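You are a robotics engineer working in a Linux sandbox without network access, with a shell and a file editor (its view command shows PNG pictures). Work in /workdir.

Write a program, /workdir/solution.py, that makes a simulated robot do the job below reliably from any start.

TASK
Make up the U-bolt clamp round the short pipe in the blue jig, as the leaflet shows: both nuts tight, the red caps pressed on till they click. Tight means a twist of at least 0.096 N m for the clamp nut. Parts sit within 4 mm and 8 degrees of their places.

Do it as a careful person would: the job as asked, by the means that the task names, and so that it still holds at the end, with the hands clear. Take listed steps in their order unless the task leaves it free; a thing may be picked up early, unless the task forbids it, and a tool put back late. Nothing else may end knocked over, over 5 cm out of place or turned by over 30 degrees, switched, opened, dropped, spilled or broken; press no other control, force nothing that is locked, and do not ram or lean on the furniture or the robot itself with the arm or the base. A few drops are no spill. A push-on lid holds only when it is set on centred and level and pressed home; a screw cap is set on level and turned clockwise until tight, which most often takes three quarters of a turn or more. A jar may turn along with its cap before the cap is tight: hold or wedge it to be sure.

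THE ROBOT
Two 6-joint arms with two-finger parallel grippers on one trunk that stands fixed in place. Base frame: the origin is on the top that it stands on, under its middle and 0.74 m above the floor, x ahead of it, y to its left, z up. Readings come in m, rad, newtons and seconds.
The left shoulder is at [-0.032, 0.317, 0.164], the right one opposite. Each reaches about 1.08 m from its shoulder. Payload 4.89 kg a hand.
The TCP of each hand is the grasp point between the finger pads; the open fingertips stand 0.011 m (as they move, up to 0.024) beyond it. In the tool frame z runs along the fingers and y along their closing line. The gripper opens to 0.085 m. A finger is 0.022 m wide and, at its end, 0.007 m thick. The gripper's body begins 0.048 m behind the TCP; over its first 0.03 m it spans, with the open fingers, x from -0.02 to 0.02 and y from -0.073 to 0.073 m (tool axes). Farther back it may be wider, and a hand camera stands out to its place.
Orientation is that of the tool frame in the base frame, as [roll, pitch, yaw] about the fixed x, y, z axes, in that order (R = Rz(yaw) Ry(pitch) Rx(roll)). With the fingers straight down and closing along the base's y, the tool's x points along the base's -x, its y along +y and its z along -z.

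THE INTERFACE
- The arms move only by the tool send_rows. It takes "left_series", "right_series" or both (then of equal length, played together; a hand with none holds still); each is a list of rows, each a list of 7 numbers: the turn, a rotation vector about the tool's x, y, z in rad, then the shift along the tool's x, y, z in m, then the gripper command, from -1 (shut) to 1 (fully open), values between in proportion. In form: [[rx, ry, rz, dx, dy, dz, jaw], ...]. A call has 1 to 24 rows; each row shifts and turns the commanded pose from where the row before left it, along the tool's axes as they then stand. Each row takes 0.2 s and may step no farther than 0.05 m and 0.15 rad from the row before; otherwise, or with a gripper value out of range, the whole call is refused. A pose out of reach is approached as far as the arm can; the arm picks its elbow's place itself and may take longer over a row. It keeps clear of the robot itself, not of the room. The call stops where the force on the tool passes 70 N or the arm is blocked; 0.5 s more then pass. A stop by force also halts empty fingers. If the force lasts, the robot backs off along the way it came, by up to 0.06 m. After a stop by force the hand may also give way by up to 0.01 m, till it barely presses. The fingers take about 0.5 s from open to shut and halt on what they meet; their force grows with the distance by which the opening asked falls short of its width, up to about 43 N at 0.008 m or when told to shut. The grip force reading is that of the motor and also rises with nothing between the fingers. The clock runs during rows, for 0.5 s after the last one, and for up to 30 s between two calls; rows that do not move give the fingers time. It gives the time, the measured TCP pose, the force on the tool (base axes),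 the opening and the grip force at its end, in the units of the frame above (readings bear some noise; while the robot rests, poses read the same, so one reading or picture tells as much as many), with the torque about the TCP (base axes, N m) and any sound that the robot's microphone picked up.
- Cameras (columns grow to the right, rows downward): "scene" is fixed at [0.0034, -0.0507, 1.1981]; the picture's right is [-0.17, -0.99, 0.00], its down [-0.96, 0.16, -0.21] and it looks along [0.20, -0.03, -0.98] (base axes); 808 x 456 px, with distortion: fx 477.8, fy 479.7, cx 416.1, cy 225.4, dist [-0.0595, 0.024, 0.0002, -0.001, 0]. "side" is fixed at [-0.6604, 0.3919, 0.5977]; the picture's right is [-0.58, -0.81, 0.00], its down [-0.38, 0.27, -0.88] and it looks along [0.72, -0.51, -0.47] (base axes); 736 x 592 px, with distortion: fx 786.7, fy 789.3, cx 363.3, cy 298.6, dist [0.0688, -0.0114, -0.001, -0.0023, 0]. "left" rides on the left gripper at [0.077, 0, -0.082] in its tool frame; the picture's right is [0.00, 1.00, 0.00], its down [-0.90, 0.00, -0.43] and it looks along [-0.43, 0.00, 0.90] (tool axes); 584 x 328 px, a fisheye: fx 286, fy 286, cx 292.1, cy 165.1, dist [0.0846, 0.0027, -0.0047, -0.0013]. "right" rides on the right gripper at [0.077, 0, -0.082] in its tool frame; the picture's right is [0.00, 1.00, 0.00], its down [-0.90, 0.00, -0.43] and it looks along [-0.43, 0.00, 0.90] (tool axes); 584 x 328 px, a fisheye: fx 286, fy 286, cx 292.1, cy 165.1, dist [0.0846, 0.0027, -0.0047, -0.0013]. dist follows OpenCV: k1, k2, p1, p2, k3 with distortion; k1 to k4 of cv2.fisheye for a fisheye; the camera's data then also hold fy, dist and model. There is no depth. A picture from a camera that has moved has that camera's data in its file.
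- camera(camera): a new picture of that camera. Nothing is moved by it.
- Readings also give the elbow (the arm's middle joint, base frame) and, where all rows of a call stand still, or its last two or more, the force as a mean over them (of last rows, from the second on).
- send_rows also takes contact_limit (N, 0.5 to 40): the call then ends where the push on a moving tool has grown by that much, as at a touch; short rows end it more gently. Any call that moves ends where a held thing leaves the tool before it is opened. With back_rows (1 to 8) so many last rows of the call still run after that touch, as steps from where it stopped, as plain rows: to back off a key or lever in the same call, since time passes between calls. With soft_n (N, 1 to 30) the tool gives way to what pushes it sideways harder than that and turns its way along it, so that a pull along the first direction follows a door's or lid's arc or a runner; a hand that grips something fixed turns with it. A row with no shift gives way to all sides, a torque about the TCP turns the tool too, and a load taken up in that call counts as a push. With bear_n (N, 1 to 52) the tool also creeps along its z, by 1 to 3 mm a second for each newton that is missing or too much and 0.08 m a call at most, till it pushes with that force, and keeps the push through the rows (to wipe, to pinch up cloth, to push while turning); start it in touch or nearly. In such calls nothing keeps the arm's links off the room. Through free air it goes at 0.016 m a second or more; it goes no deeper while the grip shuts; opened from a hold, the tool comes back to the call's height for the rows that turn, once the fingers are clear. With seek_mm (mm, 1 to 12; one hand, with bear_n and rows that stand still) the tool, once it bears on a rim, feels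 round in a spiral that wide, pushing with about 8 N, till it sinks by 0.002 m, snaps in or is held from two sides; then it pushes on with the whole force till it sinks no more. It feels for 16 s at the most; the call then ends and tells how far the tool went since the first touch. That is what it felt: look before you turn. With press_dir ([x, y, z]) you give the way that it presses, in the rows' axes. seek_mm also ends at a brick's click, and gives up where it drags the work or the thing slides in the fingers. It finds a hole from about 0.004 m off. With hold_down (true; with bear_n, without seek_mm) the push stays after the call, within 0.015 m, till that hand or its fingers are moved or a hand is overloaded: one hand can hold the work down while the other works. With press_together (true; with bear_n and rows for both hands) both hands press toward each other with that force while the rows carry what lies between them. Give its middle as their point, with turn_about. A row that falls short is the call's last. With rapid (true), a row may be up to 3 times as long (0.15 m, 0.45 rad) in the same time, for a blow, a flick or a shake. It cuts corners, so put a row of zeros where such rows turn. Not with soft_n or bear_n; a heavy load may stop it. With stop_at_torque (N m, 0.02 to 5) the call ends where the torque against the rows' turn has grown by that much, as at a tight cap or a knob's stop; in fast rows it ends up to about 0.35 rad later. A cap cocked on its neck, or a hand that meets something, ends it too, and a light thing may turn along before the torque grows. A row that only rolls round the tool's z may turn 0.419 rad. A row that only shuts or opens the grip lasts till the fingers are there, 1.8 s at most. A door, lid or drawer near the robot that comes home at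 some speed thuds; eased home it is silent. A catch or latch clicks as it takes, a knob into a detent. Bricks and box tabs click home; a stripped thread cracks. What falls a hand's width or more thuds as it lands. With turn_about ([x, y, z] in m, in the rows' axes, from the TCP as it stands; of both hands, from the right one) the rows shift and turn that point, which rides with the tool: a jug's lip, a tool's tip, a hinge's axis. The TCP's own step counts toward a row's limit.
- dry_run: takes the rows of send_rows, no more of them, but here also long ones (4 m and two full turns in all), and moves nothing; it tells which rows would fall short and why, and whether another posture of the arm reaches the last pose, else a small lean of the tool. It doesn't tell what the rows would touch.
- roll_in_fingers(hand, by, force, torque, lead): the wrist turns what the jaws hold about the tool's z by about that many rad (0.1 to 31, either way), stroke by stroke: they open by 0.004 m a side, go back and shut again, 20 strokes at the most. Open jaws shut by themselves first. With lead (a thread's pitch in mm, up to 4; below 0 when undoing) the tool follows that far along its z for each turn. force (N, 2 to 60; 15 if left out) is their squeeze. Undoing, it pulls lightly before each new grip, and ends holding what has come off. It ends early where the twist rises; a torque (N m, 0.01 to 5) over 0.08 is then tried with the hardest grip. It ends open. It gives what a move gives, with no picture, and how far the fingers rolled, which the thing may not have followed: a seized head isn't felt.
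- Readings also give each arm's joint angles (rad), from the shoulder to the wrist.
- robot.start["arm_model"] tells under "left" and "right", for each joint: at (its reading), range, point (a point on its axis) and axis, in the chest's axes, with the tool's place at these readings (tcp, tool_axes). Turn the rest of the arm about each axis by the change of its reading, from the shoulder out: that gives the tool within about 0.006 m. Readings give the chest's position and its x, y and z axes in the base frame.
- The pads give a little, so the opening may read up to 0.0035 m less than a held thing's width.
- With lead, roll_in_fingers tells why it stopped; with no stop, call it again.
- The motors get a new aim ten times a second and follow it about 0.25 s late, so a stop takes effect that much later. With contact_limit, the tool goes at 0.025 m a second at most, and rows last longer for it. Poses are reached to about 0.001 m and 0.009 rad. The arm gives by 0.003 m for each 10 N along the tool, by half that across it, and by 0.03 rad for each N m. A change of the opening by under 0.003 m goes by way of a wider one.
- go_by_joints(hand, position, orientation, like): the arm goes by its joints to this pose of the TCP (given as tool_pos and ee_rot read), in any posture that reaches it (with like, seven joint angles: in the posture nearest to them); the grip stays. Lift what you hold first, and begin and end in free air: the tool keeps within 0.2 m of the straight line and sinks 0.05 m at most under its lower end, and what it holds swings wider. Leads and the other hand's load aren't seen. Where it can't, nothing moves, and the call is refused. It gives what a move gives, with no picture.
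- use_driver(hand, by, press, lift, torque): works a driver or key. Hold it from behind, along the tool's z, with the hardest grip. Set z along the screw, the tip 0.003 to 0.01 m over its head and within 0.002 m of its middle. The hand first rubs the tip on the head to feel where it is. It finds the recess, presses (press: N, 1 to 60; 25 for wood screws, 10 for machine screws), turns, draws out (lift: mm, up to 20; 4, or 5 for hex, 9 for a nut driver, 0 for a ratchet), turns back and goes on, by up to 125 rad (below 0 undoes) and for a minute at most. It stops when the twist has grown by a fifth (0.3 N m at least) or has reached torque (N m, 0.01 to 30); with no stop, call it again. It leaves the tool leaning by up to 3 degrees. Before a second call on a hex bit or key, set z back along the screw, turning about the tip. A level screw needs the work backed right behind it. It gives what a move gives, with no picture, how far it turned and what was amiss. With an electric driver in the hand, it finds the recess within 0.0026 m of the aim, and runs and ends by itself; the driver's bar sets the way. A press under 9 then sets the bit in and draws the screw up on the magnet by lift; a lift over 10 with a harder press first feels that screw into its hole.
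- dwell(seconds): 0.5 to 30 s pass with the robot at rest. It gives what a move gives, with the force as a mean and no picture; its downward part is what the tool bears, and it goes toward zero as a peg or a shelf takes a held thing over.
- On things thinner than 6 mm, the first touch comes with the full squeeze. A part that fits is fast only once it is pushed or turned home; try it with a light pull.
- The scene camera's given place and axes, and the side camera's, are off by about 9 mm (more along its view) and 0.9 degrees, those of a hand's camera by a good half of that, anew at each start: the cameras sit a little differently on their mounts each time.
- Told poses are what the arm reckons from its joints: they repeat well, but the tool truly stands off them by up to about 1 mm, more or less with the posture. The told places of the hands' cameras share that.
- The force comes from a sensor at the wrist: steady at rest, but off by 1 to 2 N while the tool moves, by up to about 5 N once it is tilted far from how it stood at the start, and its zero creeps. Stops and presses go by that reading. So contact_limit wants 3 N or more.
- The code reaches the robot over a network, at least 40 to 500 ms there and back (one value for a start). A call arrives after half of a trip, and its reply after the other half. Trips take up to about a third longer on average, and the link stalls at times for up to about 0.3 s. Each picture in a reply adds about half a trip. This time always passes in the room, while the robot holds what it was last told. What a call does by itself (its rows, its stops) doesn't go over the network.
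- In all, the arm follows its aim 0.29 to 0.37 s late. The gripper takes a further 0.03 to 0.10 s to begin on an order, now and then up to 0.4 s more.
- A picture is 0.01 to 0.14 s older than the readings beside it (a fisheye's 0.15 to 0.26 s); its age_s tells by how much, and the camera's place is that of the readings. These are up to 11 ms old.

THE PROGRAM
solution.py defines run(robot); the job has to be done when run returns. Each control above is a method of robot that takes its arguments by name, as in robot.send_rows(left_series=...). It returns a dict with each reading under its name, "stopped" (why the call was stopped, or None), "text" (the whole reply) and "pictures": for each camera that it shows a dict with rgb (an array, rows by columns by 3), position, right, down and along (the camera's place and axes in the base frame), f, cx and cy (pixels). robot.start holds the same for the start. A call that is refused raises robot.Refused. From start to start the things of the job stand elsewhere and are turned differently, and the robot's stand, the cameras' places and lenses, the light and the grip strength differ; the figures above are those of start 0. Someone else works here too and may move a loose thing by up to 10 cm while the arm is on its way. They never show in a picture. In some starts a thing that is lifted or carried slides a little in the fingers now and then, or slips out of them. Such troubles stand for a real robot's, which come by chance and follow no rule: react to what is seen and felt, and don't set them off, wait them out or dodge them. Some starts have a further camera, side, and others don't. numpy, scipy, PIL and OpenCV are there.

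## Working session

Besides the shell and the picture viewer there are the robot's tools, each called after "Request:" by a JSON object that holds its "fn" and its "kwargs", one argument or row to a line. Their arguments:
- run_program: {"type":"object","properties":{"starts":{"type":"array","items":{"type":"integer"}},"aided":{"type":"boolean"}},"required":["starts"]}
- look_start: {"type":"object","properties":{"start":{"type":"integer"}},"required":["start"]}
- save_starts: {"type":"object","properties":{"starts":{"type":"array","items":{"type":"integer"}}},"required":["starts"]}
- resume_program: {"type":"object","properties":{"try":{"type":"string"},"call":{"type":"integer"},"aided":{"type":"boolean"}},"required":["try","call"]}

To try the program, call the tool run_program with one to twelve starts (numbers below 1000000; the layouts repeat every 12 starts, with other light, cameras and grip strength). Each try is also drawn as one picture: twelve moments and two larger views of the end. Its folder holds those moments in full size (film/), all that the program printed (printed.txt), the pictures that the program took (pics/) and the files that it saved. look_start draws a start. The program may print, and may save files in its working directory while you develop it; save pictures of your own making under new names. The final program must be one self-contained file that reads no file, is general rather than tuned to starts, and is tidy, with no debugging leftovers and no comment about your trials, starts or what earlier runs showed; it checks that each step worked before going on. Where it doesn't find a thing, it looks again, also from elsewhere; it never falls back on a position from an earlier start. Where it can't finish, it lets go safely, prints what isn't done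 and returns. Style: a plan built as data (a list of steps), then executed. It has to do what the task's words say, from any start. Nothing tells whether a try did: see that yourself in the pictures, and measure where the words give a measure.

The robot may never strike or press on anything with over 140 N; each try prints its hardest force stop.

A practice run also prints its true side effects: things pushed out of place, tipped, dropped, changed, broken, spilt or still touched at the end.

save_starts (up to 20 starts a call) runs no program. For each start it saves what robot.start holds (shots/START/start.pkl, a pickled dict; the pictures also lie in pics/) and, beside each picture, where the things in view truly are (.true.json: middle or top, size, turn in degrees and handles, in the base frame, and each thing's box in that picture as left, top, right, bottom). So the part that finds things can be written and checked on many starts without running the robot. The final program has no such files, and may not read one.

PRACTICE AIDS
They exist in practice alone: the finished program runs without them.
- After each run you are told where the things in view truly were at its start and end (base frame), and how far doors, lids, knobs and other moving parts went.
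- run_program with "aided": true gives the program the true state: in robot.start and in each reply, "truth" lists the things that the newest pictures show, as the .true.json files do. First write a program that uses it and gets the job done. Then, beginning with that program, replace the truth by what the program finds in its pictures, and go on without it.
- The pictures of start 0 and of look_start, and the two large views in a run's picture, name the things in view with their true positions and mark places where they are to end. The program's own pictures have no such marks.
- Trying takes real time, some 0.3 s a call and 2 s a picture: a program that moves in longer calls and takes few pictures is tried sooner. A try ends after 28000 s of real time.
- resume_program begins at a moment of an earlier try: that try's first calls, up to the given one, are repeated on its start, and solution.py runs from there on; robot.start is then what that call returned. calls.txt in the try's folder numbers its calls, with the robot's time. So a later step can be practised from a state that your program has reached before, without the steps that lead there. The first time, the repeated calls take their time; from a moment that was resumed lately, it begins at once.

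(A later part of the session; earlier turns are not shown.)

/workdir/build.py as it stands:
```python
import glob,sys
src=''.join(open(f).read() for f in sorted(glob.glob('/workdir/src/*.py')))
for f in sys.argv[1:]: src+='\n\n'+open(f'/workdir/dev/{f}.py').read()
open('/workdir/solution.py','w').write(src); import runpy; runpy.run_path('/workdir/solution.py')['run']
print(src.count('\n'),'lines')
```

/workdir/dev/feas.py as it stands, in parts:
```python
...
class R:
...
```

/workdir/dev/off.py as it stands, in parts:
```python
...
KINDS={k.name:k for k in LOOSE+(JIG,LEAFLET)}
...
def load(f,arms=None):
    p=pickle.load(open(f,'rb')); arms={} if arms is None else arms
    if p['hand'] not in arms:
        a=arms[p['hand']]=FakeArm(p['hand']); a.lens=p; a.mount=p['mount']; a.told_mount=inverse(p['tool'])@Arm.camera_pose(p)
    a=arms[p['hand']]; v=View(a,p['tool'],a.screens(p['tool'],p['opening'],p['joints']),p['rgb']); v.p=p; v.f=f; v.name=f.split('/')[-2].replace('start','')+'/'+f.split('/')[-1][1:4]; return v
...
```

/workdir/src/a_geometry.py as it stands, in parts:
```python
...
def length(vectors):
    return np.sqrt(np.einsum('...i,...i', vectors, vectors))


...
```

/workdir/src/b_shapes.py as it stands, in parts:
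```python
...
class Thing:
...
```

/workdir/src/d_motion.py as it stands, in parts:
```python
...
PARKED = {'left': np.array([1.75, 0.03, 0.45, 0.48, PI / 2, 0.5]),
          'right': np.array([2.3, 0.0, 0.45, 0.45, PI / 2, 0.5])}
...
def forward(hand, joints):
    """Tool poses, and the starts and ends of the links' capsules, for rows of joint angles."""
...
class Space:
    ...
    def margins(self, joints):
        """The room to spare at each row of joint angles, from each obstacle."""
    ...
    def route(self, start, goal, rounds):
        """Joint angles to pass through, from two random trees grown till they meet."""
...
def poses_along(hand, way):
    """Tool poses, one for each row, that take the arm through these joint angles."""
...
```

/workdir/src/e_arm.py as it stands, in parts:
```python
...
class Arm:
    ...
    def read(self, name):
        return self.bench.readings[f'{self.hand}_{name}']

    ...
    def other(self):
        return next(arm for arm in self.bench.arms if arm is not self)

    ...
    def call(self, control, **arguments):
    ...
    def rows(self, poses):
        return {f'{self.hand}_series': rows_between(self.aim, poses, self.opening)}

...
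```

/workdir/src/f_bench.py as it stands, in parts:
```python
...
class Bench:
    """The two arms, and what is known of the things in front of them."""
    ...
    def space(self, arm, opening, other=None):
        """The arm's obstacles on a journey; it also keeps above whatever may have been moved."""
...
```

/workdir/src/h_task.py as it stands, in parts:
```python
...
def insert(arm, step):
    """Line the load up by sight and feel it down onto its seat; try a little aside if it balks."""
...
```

```bash
cd /workdir && cat src/f_bench.py; cat dev/probe.py dev/case.py dev/resume.py dev/drops.py dev/harness.py; ls runs/052_start69; cat runs/052_start69/printed.txt | tail -30
```

```text
# ---------------------------------------------------------------- the bench

OVERVIEW_HEIGHT, SEARCH_HEIGHT = 0.37, 0.2
JIG_HEIGHT, STUD_HEIGHT = 0.058, 0.096
NARROW = 0.004


class Bench:
    """The two arms, and what is known of the things in front of them."""

    def __init__(self, robot):
        self.robot, self.readings = robot, dict(robot.start)
        self.arms = [Arm(self, hand) for hand in HANDS]
        self.things, self.mounted, self.last_seen, self.tumbled = [], {}, {}, set()
        self.views, self.failed, self.clicked, self.working_on = [], [], set(), None
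        self.needed = {kind: kind.support for kind in FIXTURES + LOOSE}

    @property
    def working_arm(self):
        return min(self.arms, key=lambda arm: arm.parked)

    def known(self, kind):
        return [thing for thing in self.things if thing.kind is kind]

    @property
    def everything(self):
        return self.things + list(self.mounted.values())

    def missing(self, kind):
        loads = [arm.load for arm in self.arms if arm.load]
        return sum(thing.kind is kind for thing in self.everything + loads) < kind.count

    def solids(self, *without):
        things = [thing for thing in self.everything if thing not in without]
        return [solid for thing in things for solid in thing.solids]

    def lose(self, thing, place):
        self.last_seen[thing.kind] = place
        self.tumbled.add(thing.kind)

    def relent(self, kinds):
        """These were sought in vain: from now on, take fainter and tumbled ones too."""
        for kind in kinds:
            self.needed[kind] = max(0.92 * self.needed[kind], 0.75 * kind.support)
            self.tumbled.add(kind)
        return Setback('not to be seen: ' + ', '.join(kind.name for kind in kinds))

    @contextlib.contextmanager
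    def venture(self, tool):
        """Remember the tool's pose if what is tried there fails."""
        try:
            yield
        except Setback:
            self.failed.append(tool)
            raise

    def misgiving(self, tools):
        """How like each of these poses is to those that have failed."""
        tools, total = np.reshape(tools, (-1, 4, 4)), 0
        for failed in self.failed:
            shift = tools[:, :3, 3] - failed[:3, 3]
            turn = Rotation.from_matrix(tools[:, :3, :3] @ failed[:3, :3].T).as_rotvec()
            total += np.exp(-length(shift) / 0.012 - length(turn * (5, 5, 0.5)))
        return total

    @property
    def middle(self):
        return next((jig.pose[:3, 3] for jig in self.known(JIG)), 0.15 * X - 0.1 * Y)

    @property
    def top(self):
        """The height of the work in the jig."""
        return STUD_HEIGHT if self.mounted else JIG_HEIGHT

    def grid(self, step):
        """Points all over the work area, which lies round the jig."""
        ticks = np.arange(-0.24 + step / 2, 0.33, step), np.arange(-0.45 + step / 2, 0.52, step)
        return self.middle + corners(*ticks, [0])

    def space(self, arm, opening, other=None):
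        """The arm's obstacles on a journey; it also keeps above whatever may have been moved."""
        x, y, _ = self.middle
        room = [beyond(Y, y + 0.615), beyond(X, x + 0.45),
                hull(corners((x - 0.02, 1), (-1.5, y - 0.53), (0, 0.27))),
                hull(corners((-0.1, 1), (-1.5, y - 0.53), (0, 0.06)))]
        room += next((leaflet.solids for leaflet in self.known(LEAFLET)),
                     [hull(corners((0.25, 1), (-0.6, 0.6), (0, 0.28)))])
        other = PARKED[arm.other.hand] if other is None else other
        capsules = np.vstack([MAST, arm_capsules(arm.other.hand, other)])
        balls = hand_balls(opening)
        work = corners((-0.042, 0.042), (-0.046, 0.046), (0, self.top + 0.004))
        things = [beyond(-Z, -0.1 if self.missing(UBOLT) else -0.05), hull(self.middle + work)]
        things += [solid for tall in self.known(UBOLT) + self.known(PIPE) for solid in tall.solids]
        if arm.load:
            points = carry(arm.grip, arm.load.kind.shape.vertices)
            balls = np.vstack([balls, np.insert(points[::len(points) // 50 + 1], 3, 0, axis=1)])
        return Space(arm.hand, balls, capsules, room, things, 0.012, 0.03)

    def match(self, view, thing, screens):
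        """Fit a thing that rests near its pose."""
        if thing.fallen:
            return fit_fallen(self.views, thing, screens)
        return fit_resting(view, thing, screens, thing.kind is UBOLT and UBOLT in self.tumbled)

    def review(self, view, kinds=LOOSE):
        """Bring what is known up to date with a picture."""
        self.views = self.views[-9:] + [view]
        for thing in [thing for thing in self.things if thing.kind in kinds]:
            if thing in self.things and view.displays(thing, self.hiding(thing), 0.65):
                find = self.match(view, thing, self.solids(thing))
                if find.support > 0.55 * thing.kind.support:
                    thing.pose, thing.support = find.pose, find.support
                else:
                    self.forget(thing)
        edge_map = functools.cache(lambda masked: view.edge_map(self.solids() if masked else ()))
        for kind in filter(self.missing, kinds):
            masked = 0 if kind in self.tumbled else len(self.things)
            guesses = self.guesses(view, kind, edge_map(masked))
            finds = [self.match(view, guess, self.solids()) for guess in guesses]
            for find in sorted(finds, key=lambda find: -find.support):
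                if (find.support > self.needed[kind] and self.missing(kind)
                        and self.plausible(view, find) and self.laden(view, find)):
                    self.things = [thing for thing in self.things if not clash(thing, find)]
                    self.things.append(find)

    def forget(self, thing):
        """Drop a thing that is not where it was; its stand may have been moved with it."""
        self.things = [other for other in self.things
                       if other.kind is JIG or not (other is thing or other.bears(thing))]
        self.last_seen[thing.kind] = thing.centre

    def hiding(self, thing):
        """The solids that may hide a thing, apart from those of its own stand."""
        stands = [other for other in self.things if other.bears(thing)]
        return self.solids(thing, *stands)

    def plausible(self, view, find):
        """A find has its colour, is in plain sight, and stands in nothing surer than itself."""
        if find.fallen:
            return True
        surer = [thing for thing in self.everything
                 if thing.kind not in LOOSE or thing.support >= min(find.support, 0.7)]
        return (view.coloured(find.kind, find.pose, self.solids())
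                and view.displays(find, self.hiding(find), 0.78)
                and solid_distances(FEET, find.solids).min() > 0.035
                and not any(clash(thing, find) for thing in surer))

    def laden(self, view, stand):
        """Whether a stand shows one of the parts that must still be on it, if there are any."""
        parts = [part for part in stand.loads if stand.kind is not JIG
                 and self.missing(part.kind) and part.kind not in self.tumbled]
        finds = [self.match(view, part, self.solids() + stand.solids) for part in parts]
        return not parts or any(find.support > self.needed[find.kind] for find in finds)

    def guesses(self, view, kind, edge_map):
        """Likely places of such a thing: on the stand made for it, or anywhere on the bench."""
        stands = [thing for thing in self.things if thing.kind is not JIG or kind in self.tumbled]
        sources = [[part.pose for stand in stands for part in stand.loads if part.kind is kind]]
        if kind in self.tumbled or kind not in (UBOLT, WASHER):
            tumbles = ((),) * (kind is not UBOLT) + kind.tumbles * (kind in self.tumbled)
            sources += [view.proposals(edge_map, kind.shape, kind.lies(*tumble), self.grid(0.07))
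                        for tumble in tumbles]
        for poses in sources:
            finds = [Thing(kind, pose) for pose in poses]
            if finds and finds[0].fallen:
                finds.sort(key=lambda find: -view.gleam(kind.shape, find.pose[None])[0])
            yield from itertools.islice((find for find in finds if self.plausible(view, find)), 3)

    def lookouts(self, height):
        """Poses from which either hand can look at the bench."""
        tools = np.array([over(place, height, yaw, 0.25)
                          for place in self.grid(0.1) for yaw in turns(4)])
        for arm in self.arms:
            joints = backward(arm.hand, tools)
            for row in np.flatnonzero(self.space(arm, NARROW).clearance(joints) > 0):
                yield Sight(arm, tools[row], arm.screens(tools[row], NARROW, joints[row]))

    def search(self, kinds, enough, near=None, looks=14, height=SEARCH_HEIGHT):
        """Look where most is left unseen, again and again, till enough has been found."""
        if enough():
            return True
        spots = self.grid(0.035)
        odds = 0.2 + np.exp(-(length(spots - self.middle) / 0.35) ** 2)
        if near is not None:
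            odds += 40 * np.exp(-(length((spots - near)[:, :2]) / 0.11) ** 2)
        sights, solids = list(self.lookouts(height)), self.solids()
        cover = np.array([sight.covers(spots, solids) for sight in sights])
        for _ in range(min(looks, len(sights))):
            effort = np.array([sight.arm.effort(sight.tool)[0] for sight in sights])
            best = (cover @ odds / (6 + effort)).argmax()
            arm = sights[best].arm
            arm.opening = NARROW
            arm.travel(sights[best].tool)
            self.review(arm.look(), kinds)
            if enough():
                return True
            odds[cover[best]] *= 0.15
            cover[best] = False
        return False

    def jig_lookouts(self, arm):
        """Poses that show the jig from all round, and in different parts of the picture."""
        space, tools = replace(self.space(arm, FULLY_OPEN), berth=0.015), []
        for yaw, side in zip(turns(4), (1, 1, -1, -1)):
            options = [over(self.middle, 0.14, yaw) @ frame((-0.025, side * aside, 0))
                       for aside in (0.06, -0.06, 0)]
            tools += [tool for tool in options if space.clearance_at(tool)[0] > 0][:1 + (yaw == PI)]
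        return tools

    def calibrate(self, arm):
        """Learn how the camera sits on the hand, and the jig's pose; returns the views taken."""
        jig, tools, arm.opening = self.known(JIG)[0], self.jig_lookouts(arm), FULLY_OPEN
        if len(tools) < 3:
            raise Setback(f'the {arm.hand} hand cannot get over the jig')
        views = []
        for tool in sorted(tools, key=lambda tool: backward(arm.hand, tool)[0, 5]):
            arm.travel(tool)
            views.append(arm.look())
        arm.jig = jig.pose = adjust_mount(arm, views, JIG.shape, jig.pose)
        return views
def run(robot):
    print([robot.start[k] for k in ('left_joint angles','right_joint angles','left_tool_pos','left_ee_rot','left_elbow')])
def run(robot):
    d,n={'56':('038_start56',403),'54':('038_start54',611)}[os.getcwd().split('start')[-1]]
    b=rebuilt(robot,d,n); b.things=[t for t in b.things if t.kind is not CAP]; b.lose(Thing(CAP,np.eye(4)),b.arms[1].tool[:3,3])
    go_on(b,'put on the right cap')
# development only: rebuild the bench from a saved view, and go on from a step
def rebuilt(robot,d,call):
    f=[f for f in sorted(glob.glob(f'/workdir/runs/{d}/v*.pkl')) if int(f.split('/')[-1][1:4])<=call][-1]; p=pickle.load(open(f,'rb')); cal=pickle.load(open(f'/workdir/runs/{d}/cal.pkl','rb'))
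    b=Bench(robot); K={k.name:k for k in LOOSE+(JIG,LEAFLET)}
    for a in b.arms: a.mount,a.jig=cal[a.hand]; a.opening=a.read('opening')
    b.things=[Thing(K[n],P) for n,P in p['things']]
    for s,(n,P) in zip([s for s in PLAN if s.action is mount],p['mounted']): b.mounted[s]=Thing(K[n],P)
    return b
def go_on(b,name,last=None):
    names=[s.name for s in PLAN]
    for s in PLAN[names.index(name):names.index(last)+1 if last else None]:
        if not carry_out(b,s): print('FAILED',s.name); return False
    return True
exec(open('/workdir/dev/case.py').read())
# development only: lets each part fall once on its way, to practise the recovery
Dev.drop=None; Dev.armed=False; Dev.rng=np.random.default_rng(int(os.getcwd().split('/')[-1].replace('_start','')) if '_start' in os.getcwd() else 0)
_send=Arm.send
def send(s,poses,**o):
    if s.load and Dev.drop is not None and not o:
        prev=s.aim
        for i,p in enumerate(poses):
            Dev.drop-=length((p[:3,3]-prev[:3,3])[:2]); prev=p
            if Dev.drop<0 and i<21:
                Dev.drop=None; part=poses[:i+3]; rows=rows_between(s.aim,part,s.opening)
                for r in rows[i:]: r[6]=min(1,2*(s.grasp.width+.008)/.085-1)
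                s.call('send_rows',**{f'{s.hand}_series':rows}); s.aim=s.tool
                log('DROP',s.load.kind.name,((p[:3,3]-s.jig[:3,3])*1000).round())
                return _send(s,[s.aim])
    return _send(s,poses,**o)
Arm.send=send
_carry2=carry_out
def carry_out(b,step):
    Dev.drop=None; Dev.armed=step.action is mount and step.kind.name in DROPPED
    return _carry2(b,step)
_pick2=pick_up
def pick_up(g):
    if Dev.armed and g.final: Dev.armed=False; Dev.drop=Dev.rng.uniform(.1,.9)*length((g.tool-g.arm.jig)[:2,3])
    return _pick2(g)
DROPPED='cap nut washer'
_lu=line_up
def line_up(arm,view,seat):
    a=_lu(arm,view,seat)
    return a@frame(Dev.rng.choice([-4,2.5])*MM*X) if arm.load.kind is PIPE else a
# development only: logs calls, saves views, compares with the layout's true places
import pickle,time,sys,os,glob
sys.path.insert(0,'/workdir/dev'); import lay
np.set_printoptions(precision=4,suppress=True,linewidth=200)
NAMES={'U-bolt':'u-bolt','pipe':'short pipe','washer':'clamp washer','nut':'clamp nut','cap':'red thread cap','holder':'black holder'}
class Dev: n=0; log=None; truth=None; t0=time.time()
def log(*a):
    if Dev.log is None: Dev.log=open('log.txt','w')
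    print(*a,file=Dev.log,flush=True)
def stack():
    f=sys._getframe(2); names=[]
    while f and f.f_code.co_name!='run': names.append(f.f_code.co_name); f=f.f_back
    return '<'.join([n for n in names if n not in('send','call')][:3])
_call,_look,_pic,_match=Arm.call,Arm.look,Arm.picture,Bench.match
def call(s,control,**kw):
    Dev.n+=1; r=_call(s,control,**kw)
    if control=='dry_run':
        if 'fall short' in r['text']: log(f'#{Dev.n} DRY',stack(),r['text'][-150:])
        return r
    extra={k:v for k,v in r.items() if not k.startswith(('left_','right_','chest','stopped','head')) and 'joints allow' not in k and k not in('t','text','pictures','truth','arm_model')}
    log(f'#{Dev.n}',stack(),s.hand[0],r['t'],f'cpu{time.process_time():.0f}',(s.tool[:3,3]*1000).round(1),'F',s.read('contact_force'),'op',s.read('opening'),s.read('grasp_force'),'TOUCH' if 'as much as was asked' in (r['stopped'] or '') else r['stopped'] or '',extra or '')
    return r
def picture(s):
    Dev.n+=1; r=s.bench.robot.camera(camera=s.hand); Dev.truth=r.get('truth'); Dev.pic=r['pictures'][s.hand]; return Dev.pic
def look(s):
    v=_look(s); v.n=Dev.n; b=s.bench; tag=stack().split('<')[0]
    pickle.dump(dict(Dev.pic,tool=v.tool,hand=s.hand,opening=s.read('opening'),joints=s.joints,truth=Dev.truth,mount=s.mount,grip=s.grip,load=s.load and s.load.kind.name,jig=s.jig,
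        things=[(t.kind.name,t.pose) for t in b.things],mounted=[(t.kind.name,t.pose) for t in b.mounted.values()]),open(f'v{Dev.n:03d}_{tag}.pkl','wb'))
    pickle.dump({a.hand:(a.mount,a.jig) for a in b.arms},open('cal.pkl','wb'))
    log(f'#{Dev.n} look',stack())
    return v
def near(kind,c):
    T=[t for t in Dev.truth or [] if t['name']==NAMES.get(kind.name,kind.name)]
    return min(T,key=lambda t:length(t['centre']-c)) if T else None
def match(s,view,thing,screens):
    f=_match(s,view,thing,screens); t=near(f.kind,f.centre); keep=thing in s.things
    if keep or f.support>.4: log(f"    {'keep' if keep else 'scan'} v{view.n} {f.kind.name} {(f.centre[:2]*1000).round(1)} {f.support:.2f}",(f"err {length((t['centre']-f.centre)[:2])*1000:.1f}" if f.kind is not UBOLT else f"err {((t['centre']-carry(f.pose,.0445*Z))*1000).round()} tilt {np.degrees(np.arccos(f.pose[2,2])):.0f}/{t['tilt']}") if t else '')
    return f
_best=best_fit
def best_fit(view,shape,guesses,*a,**k):
    pose,sup=_best(view,shape,guesses,*a,**k); fr=sys._getframe(1); who=fr.f_code.co_name
    if who in('measure_grip','measure_studs','inspect'):
        A=view.tool[:3,:3].T if who=='measure_grip' else np.eye(3); sh,tu=difference(guesses[0],pose); kind=next((k for k in LOOSE if k.shape is shape),UBOLT)
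        V=kind.shape.vertices; c=carry(pose,(V.min(0)+V.max(0))/2); t=near(kind,c)
        log(f'    FIT {who} v{view.n} {kind.name} {sup:.2f} d',(A@sh*1000).round(1),np.degrees(A@tu).round(1),*(['true-fit',(A@(t['centre']-c)*1000).round(1),'tilt',t['tilt']] if t else []))
        if who=='inspect' and Dev.truth: log('    TRUE',' '.join(f"{t['name'].split()[-1]}{np.round((t['centre']-view.arm.jig[:3,3])*1000).astype(int).tolist()}t{t['tilt']}" for t in Dev.truth if 'centre' in t and length((t['centre']-view.arm.jig[:3,3])[:2])<.06))
    return pose,sup
def setback(s,*a): Exception.__init__(s,*a); log('SETBACK',*a)
Setback.__init__=setback
_carry=carry_out
def carry_out(b,step):
    log('STEP',step.name,f'#{Dev.n}'); return _carry(b,step)
_pick=pick_up
def pick_up(g):
    log('GRASP',g.thing.kind.name,g.arm.hand,g.thing.kind.holds.index(g.hold) if g.hold is g.thing.kind.holds[0] else g.hold.point,'plain' if g.final else 'relay','roomy' if g.roomy else 'tight',(g.tool[:3,3]*1000).round(0),g.tool[:3,2].round(2)); return _pick(g)
Arm.call,Arm.look,Arm.picture,Bench.match=call,look,picture,match
_settle=Arm.settle
def settle(s,goal):
    log('    AIM',(goal[:3,3]*1000).round(1)); return _settle(s,goal)
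Arm.settle=settle
_mg=measure_grip
def measure_grip(arm,view,*a):
    _mg(arm,view,*a); k=arm.load.kind; V=k.shape.vertices; m=(V.min(0)+V.max(0))/2; c=carry(view.tool@arm.grip,m); t=near(k,c); A=view.tool[:3,:3].T
    log(f'    GRIP {k.name} est',((carry(arm.grip,m)-carry(inverse(arm.grasp.local),m))*1000).round(1),*(['true-est',(A@(t['centre']-c)*1000).round(1),'tilt',t['tilt'],'yaw',round((t['yaw']-np.degrees(np.arctan2(view.tool[1,1],view.tool[0,1]))+45)%90-45)] if t else []),'toolx',view.tool[:2,0].round(1))
_lower=lower
def lower(arm,pose):
    k=arm.load.kind; r=_lower(arm,pose); log(f'    LOWER {k.name} left {r*1000:.1f}'); return r
calls.txt
film
film.png
printed.txt
solution.py
[[1.389, -0.086, 0.0, 0.597, 0.543, 1.557, 1.145], [2.311, 0.007, 0.0, 0.45, 0.452, 1.576, 0.513], [-0.0277, 0.136, 0.6904], [-3.108, 0.0, 2.897], [0.047, 0.4542, 0.5881]]
```

```bash
cd /workdir && grep -n -E "^#(12[6-9]|13[0-4]) " runs/051_start69/log.txt | cut -c1-260; sed -n '126,136p' runs/051_start69/calls.txt | cut -c1-400; ls runs/051_start69 | head -30; cat dev/off.py | head -40; cat dev/feas.py
```

```text
206:#126 glide<rise<insert l 230.2 cpu46 [225.7 -79.5 150.1] F [0.7, 0.0, -0.6] op 0.0547 0.1  
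207:#127 follow<travel<inspect l 231.5 cpu46 [ 214.6 -140.5  139.7] F [0.5, 0.3, -0.3] op 0.0852 0.0  
208:#128 look inspect<mount<carry_out
212:#130 follow<park<may_descend l 238.0 cpu47 [-27.8 136.1 690.4] F [0.3, 0.0, 0.0] op 0.0852 0.1  
213:#131 follow<park<may_descend l 241.3 cpu47 [-122.8  157.2  694.8] F [0.3, 0.0, 0.4] op 0.0852 0.0  {'the left upper arm leant on something, up to 55 N': '', 'hardest press of base, trunk or arm so far': '50 N'}
214:#132 jaws<may_descend<choose_grasp r 243.2 cpu47 [-223.1 -306.6  698.3] F [0.1, -0.3, -1.1] op 0.0437 0.0  {'hardest press of base, trunk or arm so far': '50 N'}
126 230.2 s send_rows
127 231.5 s send_rows
128 231.6 s camera
129 232.5 s dry_run
130 238.0 s send_rows
131 241.3 s send_rows
132 243.2 s send_rows
133 243.6 s dry_run
134 243.9 s dry_run
135 249.4 s send_rows
136 252.3 s send_rows
cal.pkl
calls.txt
film
film.png
log.txt
pics
printed.txt
solution.py
v010_search.pkl
v014_calibrate.pkl
v017_calibrate.pkl
v020_calibrate.pkl
v022_calibrate.pkl
v025_calibrate.pkl
v032_calibrate.pkl
v035_calibrate.pkl
v038_calibrate.pkl
v040_calibrate.pkl
v043_calibrate.pkl
v045_search.pkl
v048_search.pkl
v051_search.pkl
v054_search.pkl
v058_search.pkl
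v067_come_down.pkl
v070_come_down.pkl
v083_insert.pkl
v093_inspect.pkl
v102_come_down.pkl
v105_come_down.pkl
# offline helpers on saved views
import glob,pickle,sys,time,os
sys.path.insert(0,'/workdir/dev'); import lay
for f in sorted(glob.glob('/workdir/src/*.py')): exec(compile(open(f).read(),f,'exec'))
np.set_printoptions(precision=3,suppress=True,linewidth=220)
NAMES={'U-bolt':'u-bolt','pipe':'short pipe','washer':'clamp washer','nut':'clamp nut','cap':'red thread cap','holder':'black holder'}
KINDS={k.name:k for k in LOOSE+(JIG,LEAFLET)}
class FakeArm(Arm):
    def __init__(s,hand): s.hand=hand; s.load=None
    @property
    def other(s): return FakeArm('left' if s.hand=='right' else 'right')
def load(f,arms=None):
    p=pickle.load(open(f,'rb')); arms={} if arms is None else arms
    if p['hand'] not in arms:
        a=arms[p['hand']]=FakeArm(p['hand']); a.lens=p; a.mount=p['mount']; a.told_mount=inverse(p['tool'])@Arm.camera_pose(p)
    a=arms[p['hand']]; v=View(a,p['tool'],a.screens(p['tool'],p['opening'],p['joints']),p['rgb']); v.p=p; v.f=f; v.name=f.split('/')[-2].replace('start','')+'/'+f.split('/')[-1][1:4]; return v
def startno(d): return int(d.split('start')[1].split('/')[0].split('_')[0])
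def truejig(d):
    l=startno(d)%12; return frame((.14,-.03,0) if l==0 else (.19,-.03,0) if l in(3,5,10) else (.19,-.08,0))
def truepose(t):
    return frame([*t['centre'][:2],max(0,t['foot_top_z'][0]) if t['name']!='short pipe' else t['centre'][2]-.021],Z*(np.radians(t['yaw'])+(0 if t['name']=='saddle' else PI/2)))
def truths(v): return [Thing(k,truepose(t)) for k in LOOSE for t in v.p['truth'] or [] if t['name']==NAMES.get(k.name,k.name)]
def zoom(view,centre,items=(),half=32,k=6,screens=(),text=''):
    c=np.round(view.project(np.array(centre))).astype(int); o=c-half
    im=cv2.warpAffine(view.p['rgb'][...,::-1],np.array([[k,0,-k*o[0]+(k-1)/2],[0,k,-k*o[1]+(k-1)/2]]),(2*half*k,)*2,flags=cv2.INTER_CUBIC)
    for shape,pose in items:
        pts,_=view.outline(shape,pose,screens)
        for u in view.project(carry(pose,pts)): cv2.circle(im,tuple(np.round((u-o+.5)*k-.5).astype(int).tolist()),1,(0,255,0),-1)
    cv2.putText(im,view.name+' '+text,(3,12),0,0.42,(0,255,255),1)
    return im
def sheet(ims,cols,name='/tmp/m.png'):
    ims=list(ims)
    while len(ims)%cols: ims.append(ims[0]*0)
    cv2.imwrite(name,np.vstack([np.hstack(ims[i:i+cols]) for i in range(0,len(ims),cols)]))
def survey_views(pattern='01[34]_*'):
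    M=pickle.load(open('/workdir/dev/mounts.pkl','rb'))
    for d in sorted(glob.glob('/workdir/runs/'+pattern)):
        arms={}
        for f in sorted(glob.glob(d+'/v*.pkl')):
            v=load(f,arms)
exec(open('/workdir/dev/off.py').read())
class R:
    class Refused(Exception): pass
    def __init__(s,i): s.start=pickle.load(open(f'/workdir/shots/{i}/start.pkl','rb'))
    def camera(s,camera): return s.start
Arm.may_descend=lambda *a:True
def layout(i):
    seen={(t['name'],tuple(np.round(t['centre'],2))):t for t in lay.things(i)}
    for d in glob.glob('/workdir/runs/01[34]_*')+glob.glob('/workdir/runs/00[345]_*'):
        if startno(d)%12==i:
            for f in glob.glob(d+'/v*.pkl'):
                for t in pickle.load(open(f,'rb')).get('truth') or []:
                    if 'centre' in t: seen[t['name'],tuple(np.round(t['centre'],2))]=t
    b=Bench(R(i)); J=truejig(f'start{i}'); b.things=[Thing(JIG,J)]
    for t in seen.values():
        for k in LOOSE:
            if t['name']==NAMES.get(k.name,k.name) and not any(length(o.pose[:2,3]-t['centre'][:2])<.01 for o in b.known(k)): b.things.append(Thing(k,truepose(t)))
        if t['name']=='leaflet' and b.missing(LEAFLET): b.things.append(Thing(LEAFLET,truepose(t)@frame(-.0965*X)))
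    for a in b.arms: a.jig=J; b.readings[a.hand+'_joint angles']=np.insert(PARKED[a.hand],2,0)
    return b
if __name__=='__main__':
  for i in map(int,sys.argv[1:]):
    b=layout(i); out=[]; t0=time.time()
    for st in PLAN:
        if st.action is mount and b.known(st.kind):
            try: g=choose_grasp(b,st)
            except Setback as e: out.append('!!'+str(e)); continue
            b.things.remove(g.thing); a=g.arm; s=f'{st.kind.name}:{a.hand[0]}{len(seats(a,st,st.kind.holds[0].tool()))}'+('' if g.roomy else ' tight')
            if not g.final or g.tool[2,2]>-.99:
                a.grasp=g; a.load=g.thing; a.grip=inverse(g.local); s+=f' tilt{np.arccos(-g.tool[2,2]):.1f} {(a.grip[:3,3]*1000).round(0)} {g.thing.pose[:2,3]}->{"" if g.final else free_place(a)[:2,3]}'; a.load=None
            b.mounted[st]=Thing(st.kind,a.jig@st.seat); out.append(s)
    print(i,f'{time.time()-t0:.0f}s',[len(b.jig_lookouts(a)) for a in b.arms],[k.name for k in LOOSE if b.missing(k)],' | '.join(out),flush=True)
```

```bash
cd /workdir && cat src/b_shapes.py | sed -n 120,343p
```

```text
def rest_shape():
    shape = Shape(dull=True).box((-22, 22), (-30, 30), (0, 10)).rectangle((-22, 22), (-30, 30), 0)
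    for ys in ((-30, -18), (18, 30)):
        shape.box((-22, 22), ys, (10, 20)).rectangle((-22, 22), ys, 20)
    return shape.rectangle((-22, 22), (-18, 18), 10)


def ubolt_shape():
    shape = Shape()
    bend = [(0, 28 * np.cos(a), 34 - 28 * np.sin(a)) for a in np.linspace(0, PI, 9)]
    for start, end in zip(bend, bend[1:]):
        shape.bar(start, end, 6, 5)
    for y in (-28, 28):
        shape.bar((0, y, 34), (0, y, 88), 6).ring((0, y, 89), 5.3)
    return shape


def stud_tips_shape():
    """The ends of the U-bolt, drawn from the middle of its bend."""
    shape = Shape()
    for y in (-28, 28):
        shape.bar((0, y, 44), (0, y, 54), 6, 1.5).ring((0, y, 55), 5.3)
    return shape


def pipe_shape():
    shape = Shape().bar((-42, 0, 21), (42, 0, 21), 21, 3)
    for x, radius in itertools.product((-42, 42), (18, 21)):
        shape.ring((x, 0, 21), radius, X, 20)
    return shape


def saddle_shape():
    shape = Shape().rectangle((-42, 42), (-13, 13), 17).box((-42, 42), (-13, 13), (8.5, 16.5))
    for s in (-1, 1):
        profile = np.array([(8.5, 0, 8.5), (18.5, 0, 0), (20, 0, 8.5), (42, 0, 8.5)]) * (s, 1, 1)
        shape.solid(np.vstack([profile[:3] - 13 * Y, profile[:3] + 13 * Y]))
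        shape.ring((28 * s, 0, 17), 6.7).ring((28 * s, 0, 8.4), 6.7)
        for point in profile[[0, 1, 3]]:
            shape.line(point - 13 * Y, point + 13 * Y)
        for side in (-13 * Y, 13 * Y):
            shape.line(*profile[:2] + side).line(*profile[2:] + side)
    return shape


def washer_shape():
    shape = Shape().ring((0, 0, 3.1), 12.1, count=28).ring((0, 0, 3.1), 6.5)
    return shape.rod((0, 0, 0), (0, 0, 2.5), 12)


def nut_shape():
    shape = Shape().ring((0, 0, 11.8), 6.1).rod((0, 0, 0), (0, 0, 10.2), 10.75, 6)
    for z in (1.3, 10.6):
        shape.loop(circle((0, 0, z), 10.75, count=6), 2.7)
    return shape


def cap_shape():
    shape = Shape().bar((0, 0, 0), (0, 0, 14.4), 7.8, 3)
    return shape.ring((0, 0, 14.4), 7.5).ring((0, 0, 0.5), 7.8).ring((0, 0, -0.1), 6.1)


def tinted(colour, red, green, blue):
    """Whether a patch has this colour, given its channels as multiples of the bench top's."""
    return {'red': red > 1.5 * green,
            'yellow': green > 1.1 * blue and red < 1.25 * green,
            'wood': green > 1.2 * blue and red > 1.17 * green,
            'blue': blue > 1.3 * red,
            'black': green < 0.56,
            'grey': 0.33 < green < 1,
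            'white': min(red, green, blue) > 1.05,
            'steel': green > 0.5 and max(red, green, blue) < 1.25 * min(red, green, blue)}[colour]


@dataclass
class Hold:
    """Where a thing is gripped, in mm: the point between the pads, the thing's span there, and
    how far past the point the fingertips go, or at the least where the bench is in their way.
    Unless turned, they come down z and close along y.
    """
    point: tuple
    span: float
    depth: float
    turn: tuple = (0, 0, 0)
    least: float = -0.5

    def tool(self, tilt=0.0, aside=0.0):
        """The tool's pose in the thing's frame."""
        reach = self.depth * MM - fingertip(self.span * MM)
        return (frame(np.array(self.point) * MM, self.turn) @ DOWN @ turned(Y, tilt)
                @ frame((aside, 0, reach)))


@dataclass(eq=False)
class Kind:
    """A kind of thing, which looks the same after a turn of 1/folds about z.

    It is mounted by the first of its holds; the others only serve to move it to a better place.
    tumbles are the turns (about y, after one about z) with which it may lie after a fall.
    support is the share of its edges that a picture must show for it to count as found.
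    """
    name: str
    shape: Shape
    colour: str
    folds: int
    count: int = 1
    holds: tuple = ()
    tumbles: tuple = ()
    carries: tuple = ()
    support: float = 0.6

    @property
    def width(self):
        return self.holds[0].span * MM

    @property
    def radius(self):
        return length(self.shape.vertices[:, :2]).max()

    @property
    def large(self):
        return self.radius > 0.03

    def underside(self, pose):
        return carry(pose, self.shape.vertices)[:, 2].min()

    def resting(self, pitch=0.0, roll=0.0):
        """The pose in which it rests over the origin after such a tumble."""
        pose = turned(Y, pitch) @ turned(Z, roll)
        sway = carry(pose, self.shape.vertices).mean(0) - self.shape.vertices.mean(0)
        return moved(pose, -np.append(sway[:2], self.underside(pose)))

    def lies(self, pitch=0.0, roll=0.0):
        """That pose, turned to all sides."""
        span, pose = 2 * PI / (1 if pitch % PI else self.folds), self.resting(pitch, roll)
        yaws = turns(int(span * self.radius / 0.004) or 1, span) - span / 2
        return [turned(Z, yaw) @ pose for yaw in yaws if self is not LEAFLET or abs(yaw) < 0.6]


ROUND, TOPPLED = 12, ((PI / 2, 0),)
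OVERTURNED = (PI, 0), (PI / 2, PI / 2)
PROPPED = TOPPLED + ((1.15, 0), (2, 0), (0.7, 0), (PI / 2, 0.55), (PI / 2, -0.55))
UBOLT_HOLDS = (Hold((0, 0, 76), 68, 12), Hold((0, 0, 42), 68, 5, PI / 2 * Y),
               Hold((0, 0, 6), 12, 5, unit(X + Y + Z) * 2 * PI / 3),
               *(Hold((0, y, z), 12, 5, PI / 2 * Y) for y in (-28, 28) for z in (44, 70)))
PIPE_HOLDS = (Hold((-29, 0, 21), 42, 9),
              *(Hold((x, 0, 21), 42, 5, lean * X) for x in (-29, 0) for lean in (-0.35, 0, 0.35)))
SADDLE_HOLDS = (*(Hold((x, 0, 12.5), 26, 3.5) for x in (0, -28, 28)),
                Hold((20, 0, 10), 26, 3, PI * Y),
                *(Hold((33, 3 * s, 12.5), 8, 6, PI * unit(Z + s * Y)) for s in (-1, 1)))
NUT_HOLDS = Hold((0, 0, 7.5), 19, 5.5), Hold((0, 0, 7.5), 21, 5.5, PI / 6 * Z)
CAP_HOLDS = (Hold((0, 0, 8), 16, 4.5, least=-1), Hold((0, 0, 6.4), 16, 4.5, PI * Y, least=-1),
             Hold((0, 0, 7), 16, 4.5, PI / 2 * Y), Hold((0, 0, 7), 15, 4.5, PI / 2 * X))
UBOLT = Kind('U-bolt', ubolt_shape(), 'steel', 2, 1, UBOLT_HOLDS, PROPPED, support=0.53)
PIPE = Kind('pipe', pipe_shape(), 'steel', 2, 1, PIPE_HOLDS, support=0.54)
SADDLE = Kind('saddle', saddle_shape(), 'yellow', 2, 1, SADDLE_HOLDS, OVERTURNED, support=0.66)
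WASHER = Kind('washer', washer_shape(), 'steel', ROUND, 2, (Hold((0, 0, 1.25), 24, 3.75),))
NUT = Kind('nut', nut_shape(), 'steel', 6, 2, NUT_HOLDS, support=0.53)
CAP = Kind('cap', cap_shape(), 'red', ROUND, 2, CAP_HOLDS, TOPPLED + ((PI, 0),))
JIG = Kind('jig', jig_shape(), 'blue', 2, carries=((UBOLT, (0, 0, 0.007)),))
LEAFLET = Kind('leaflet', leaflet_shape(), 'white', 1, support=0.66)
PIPE_REST = Kind('pipe rest', rest_shape(), 'wood', 2)
HOLDER = Kind('holder', holder_shape(), 'black', 2, carries=((UBOLT, (0, 0, 0.007)),))
BOARD = Kind('washer board', board_shape(), 'grey', 2,
             carries=((WASHER, (0, -0.028, 0.026)), (WASHER, (0, 0.028, 0.026))))
FIXTURES = (LEAFLET, JIG)
LOOSE = (BOARD, WASHER, HOLDER, UBOLT, PIPE_REST, SADDLE, CAP, NUT, PIPE)
STUD_TIPS = stud_tips_shape()


@dataclass(eq=False)
class Thing:
    kind: Kind
    pose: np.ndarray
    support: float = 1.0

    @property
    def solids(self):
        return self.kind.shape.solids_at(self.pose)

    @property
    def centre(self):
        return carry(self.pose, self.kind.shape.vertices.mean(0))

    @property
    def upright(self):
        return self.pose[2, 2] > 0.9

    @property
    def fallen(self):
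        return self.kind is UBOLT and not self.upright

    @property
    def tipping(self):
        return self.kind is SADDLE and abs(self.pose[2, 0]) > 0.9

    @property
    def rest(self):
        """How it is put on the bench, to be taken upright or a quarter turn nearer to that.

        An overturned saddle is stood on end, so that it tips the right way up.
        """
        if self.kind is SADDLE and not self.upright:
            return SADDLE.resting(-1.35)
        return self.kind.resting(-PI / 2 * (self.kind is UBOLT or self.pose[2, 2] < -0.9))

    @property
    def loads(self):
        """The parts that this stand is made for, each in its place."""
        return [Thing(kind, self.pose @ frame(place)) for kind, place in self.kind.carries]

    def bears(self, thing):
        return any(load.kind is thing.kind and length(load.centre - thing.centre) < 0.015
                   for load in self.loads)


def clash(one, other):
    """Whether two things would stand in each other."""
    def enters(a, b):
        return solid_distances(carry(a.pose, a.kind.shape.cores), b.solids).min() < -leeway

    leeway = max({UBOLT: 0.004, LEAFLET: 0.025}.get(thing.kind, 0) for thing in (one, other))
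    related = one.bears(other) or other.bears(one)
    return not related and (enters(one, other) or enters(other, one))
```

```bash
cd /workdir && cat > dev/probe.py <<'E'
def run(robot):
    print(robot.start['text'][-700:])
    b=Bench(robot); a=b.arms[1]
    J=a.joints
    for t in np.linspace(0,1,9)[1:]:
        p=forward('left',J+(PARKED['left']-J)*t)[0][0]
        r=a.call('send_rows',**a.rows([p,p])); a.aim=p
        print(round(t,2),a.joints,a.read('elbow'),[k for k in r if 'leant' in k or 'hardest' in k])
E
python build.py probe; ls runs/051_start69/film; cat runs/051_start69/printed.txt | tail -5
```

```text
1970 lines
00_0s.png
01_50s.png
02_99s.png
03_147s.png
04_204s.png
05_286s.png
06_394s.png
07_540s.png
08_740s.png
09_864s.png
10_1015s.png
11_1157s.png
put on the right nut: not to be seen: nut
put on the right nut: not to be seen: nut
put on the right nut: not to be seen: nut
put on the right nut: not to be seen: nut
Not done: put on the right nut; run both nuts down; tighten both nuts; put on the left cap; put on the right cap; press the left cap till it clicks; press the right cap till it clicks; set the clamp upright
```

Request:
{"fn": "resume_program", "kwargs": {
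  "try": "051_start69",
  "call": 130
}}

```text
start 69: the program ran to its end; ended at 247 s after 10 calls; force stops 0; side effects: none; picture: runs/053_start69/film.png
truly, at the start (base frame, m): u-bolt middle [0.201, 0.088, 0.051], turned -61.0 degrees; short pipe middle [0.316, 0.292, 0.021], turned 110.0 degrees; saddle middle [0.319, 0.187, 0.008], turned 80.0 degrees; clamp washer middle [0.216, -0.274, 0.027], turned -90.0 degrees; clamp washer middle [0.216, -0.33, 0.027], turned -90.0 degrees; clamp nut middle [0.004, -0.281, 0.005], turned -58.0 degrees; red thread cap middle [0.234, -0.211, 0.008], turned 43.0 degrees; clamp nut middle [0.129, -0.259, 0.005], turned 89.0 degrees; red thread cap middle [0.241, -0.176, 0.008], turned 2.0 degrees; rack post middle [0.261, -0.664, 0.128], turned -90.0 degrees; leaflet middle [0.472, -0.113, 0.133], turned -89.0 degrees; rack post middle [0.261, -0.736, 0.128], turned -90.0 degrees; washer board middle [0.216, -0.302, 0.015], turned -90.0 degrees; post holder middle [0.265, -0.7, 0.015], turned -90.0 degrees
truly, at the end (base frame, m): u-bolt middle [0.19, -0.08, 0.051], turned -90.0 degrees; short pipe middle [0.196, -0.08, 0.042], turned 90.0 degrees; saddle middle [0.319, 0.187, 0.008], turned 80.0 degrees; clamp washer middle [0.216, -0.274, 0.027], turned -90.0 degrees; clamp washer middle [0.216, -0.33, 0.027], turned -90.0 degrees; clamp nut middle [0.004, -0.281, 0.005], turned -58.0 degrees; red thread cap middle [0.234, -0.211, 0.008], turned 43.0 degrees; clamp nut middle [0.129, -0.259, 0.005], turned 89.0 degrees; red thread cap middle [0.241, -0.176, 0.008], turned 2.0 degrees
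 [0.3, 0.0, 0.0]
left_torque: [0.02, 0.05, 0.02]
left_opening: 0.0852
left_grasp_force: 0.1
left_joint angles: [1.389, -0.086, 0.0, 0.597, 0.543, 1.557, 1.145]
left_elbow: [0.047, 0.4542, 0.5881]
right_tool_pos: [-0.2232, -0.3067, 0.698]
right_ee_rot: [-3.135, -0.002, -1.344]
right_contact_force: [-0.2, -0.4, -0.6]
right_torque: [0.07, -0.02, 0.01]
right_opening: 0.0852
right_grasp_force: 0.0
right_joint angles: [2.311, 0.007, 0.0, 0.45, 0.452, 1.576, 0.513]
right_elbow: [0.053, -0.423, 0.5889]
left joints allow a turn about the tool's z of: [4.189, -1.92]
chest position: [-0.0001, -0.0001, 0.164]
chest axes: [[1.0, 0.0, 0.0], [0.0, 1.0, 0.0], [0.0, 0.0, 1.0]]
head pan, tilt: [-0.005, 1.058]
0.12 [ 1.428 -0.072  0.578  0.532  1.553  1.061] [0.049, 0.449, 0.588] []
0.25 [ 1.473 -0.054  0.555  0.52   1.555  0.981] [0.051, 0.4419, 0.5881] []
0.38 [ 1.515 -0.04   0.536  0.513  1.553  0.895] [0.0522, 0.4371, 0.5891] []
0.5 [ 1.564 -0.031  0.527  0.511  1.56   0.822] [0.0531, 0.4329, 0.5891] []
0.62 [ 1.607 -0.012  0.503  0.499  1.56   0.737] [0.053, 0.4262, 0.5891] []
0.75 [1.651 0.    0.485 0.492 1.56  0.654] [0.0532, 0.4202, 0.5891] []
0.88 [1.696 0.016 0.464 0.48  1.56  0.574] [0.0519, 0.414, 0.589] []
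1.0 [1.742 0.028 0.452 0.478 1.562 0.492] [0.0509, 0.4091, 0.589] []
```

```bash
cd /workdir && cat > /tmp/t1.py <<'E'
import sys; sys.argv=sys.argv[:1]
exec(open('/workdir/dev/feas.py').read())
p=pickle.load(open('/workdir/runs/051_start69/v128_inspect.pkl','rb'))
b=Bench(R(9)); b.things=[Thing(KINDS[n],P) for n,P in p['things']]
b.mounted={i:Thing(KINDS[n],P) for i,(n,P) in enumerate(p['mounted'])}
a=b.arms[1]; b.readings['left_joint angles']=np.insert(p['joints'],2,0); b.readings['right_joint angles']=[2.311, 0.007, 0.0, 0.45, 0.452, 1.576, 0.513]
print(p['joints'])
sp=b.space(a,0.0853,a.other.joints)
for k in range(40):
    for berth in (0.03,0.055):
        RANDOM=np.random.default_rng(0)
        for _ in range(150*k): RANDOM.uniform(np.zeros(6),np.ones(6)); RANDOM.normal(0,1,2)
        r=replace(sp,berth=berth).route(a.joints,PARKED['left'],150)
        if r:
            P=poses_along('left',r)
            if len(P)>24:
                d=length(P[23][:3,3]-[-.0278,.1361,.6904])
                if d<0.02: print(k,berth,len(P),d); print(np.array(r))
E
OMP_NUM_THREADS=1 python /tmp/t1.py
```

```text
[1.07  0.293 1.78  2.072 1.573 1.073]
33 0.03 31 0.0169159756290192
[[1.07  0.293 1.78  2.072 1.573 1.073]
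 [1.194 0.006 0.448 0.423 1.57  0.501]
 [1.569 0.058 0.302 0.348 1.599 0.093]
 [1.75  0.03  0.45  0.48  1.571 0.5  ]]
```

```bash
cd /workdir && cat > /tmp/t2.py <<'E'
exec(open('/tmp/t1.py').read().split('for k in')[0])
J=np.array([1.389,-0.086,0.597,0.543,1.557,1.145])
print(b.middle)
print((sp.margins([p['joints'],J,PARKED['left']])*1000).round())
for k in range(6):
    r=sp.route(a.joints,PARKED['left'],150); print(np.array(r) if r else None, r and len(poses_along('left',r)))
E
OMP_NUM_THREADS=1 python /tmp/t2.py; grep -n RANDOM src/*.py; diff <(sed -n '/^class Space/,/^def poses_along/p' runs/051_start69/solution.py) <(sed -n '/^class Space/,/^def poses_along/p' src/d_motion.py)
```

```text
[1.07  0.293 1.78  2.072 1.573 1.073]
[ 0.19 -0.08  0.  ]
[[162. 134. 126. 115. 134. 246. 153. 157. 298. 242. 260. 502. 556. 512. 407. 376. 252.  19. 247. 364. 364. 164.  67.  17.]
 [275. 160. 272. 295.  56.   6. 651. 635. 507. 426. 318. 303. 368. 348. 536. 475. 192. -10. 442. 645. 648. 248. 616. 566.]
 [295. 185. 299. 323.  50.  -2. 665. 678. 567. 511. 330. 319. 343. 348. 554. 500. 192.  -9. 484. 671. 693. 248. 622. 572.]]
[[ 1.07   0.293  1.78   2.072  1.573  1.073]
 [ 0.639 -0.049  1.165  1.051  1.536  0.254]
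 [ 1.585 -0.037  0.229  0.231  1.599  1.271]
 [ 1.75   0.03   0.45   0.48   1.571  0.5  ]] 37
[[1.07  0.293 1.78  2.072 1.573 1.073]
 [1.168 0.244 0.301 0.518 1.558 0.737]
 [1.298 0.025 0.201 0.181 1.579 0.201]
 [1.75  0.03  0.45  0.48  1.571 0.5  ]] 30
[[ 1.07   0.293  1.78   2.072  1.573  1.073]
 [ 0.954 -0.022  0.2    0.053  1.779  0.297]
 [ 1.75   0.03   0.45   0.48   1.571  0.5  ]] 33
[[ 1.07   0.293  1.78   2.072  1.573  1.073]
 [ 1.306 -0.061  0.2   -0.161  1.506  1.273]
 [ 1.75   0.03   0.45   0.48   1.571  0.5  ]] 38
None None
[[ 1.07   0.293  1.78   2.072  1.573  1.073]
 [ 1.146  0.224  0.778  1.014  1.672  1.202]
 [ 1.328 -0.008  0.2    0.236  1.676  0.288]
 [ 1.75   0.03   0.45   0.48   1.571  0.5  ]] 31
src/c_vision.py:244:            trials = RANDOM.normal(0, spread, (120, 2, 3)) * [[0.005], [0.13]] * freedom
src/d_motion.py:14:RANDOM = np.random.default_rng(0)
src/d_motion.py:190:            via = RANDOM.uniform(low - spread, high + spread)
src/d_motion.py:191:            via[3:5] = np.array([via[1] + via[2], PI / 2]) + RANDOM.normal(0, 0.1 * spread, 2)
```

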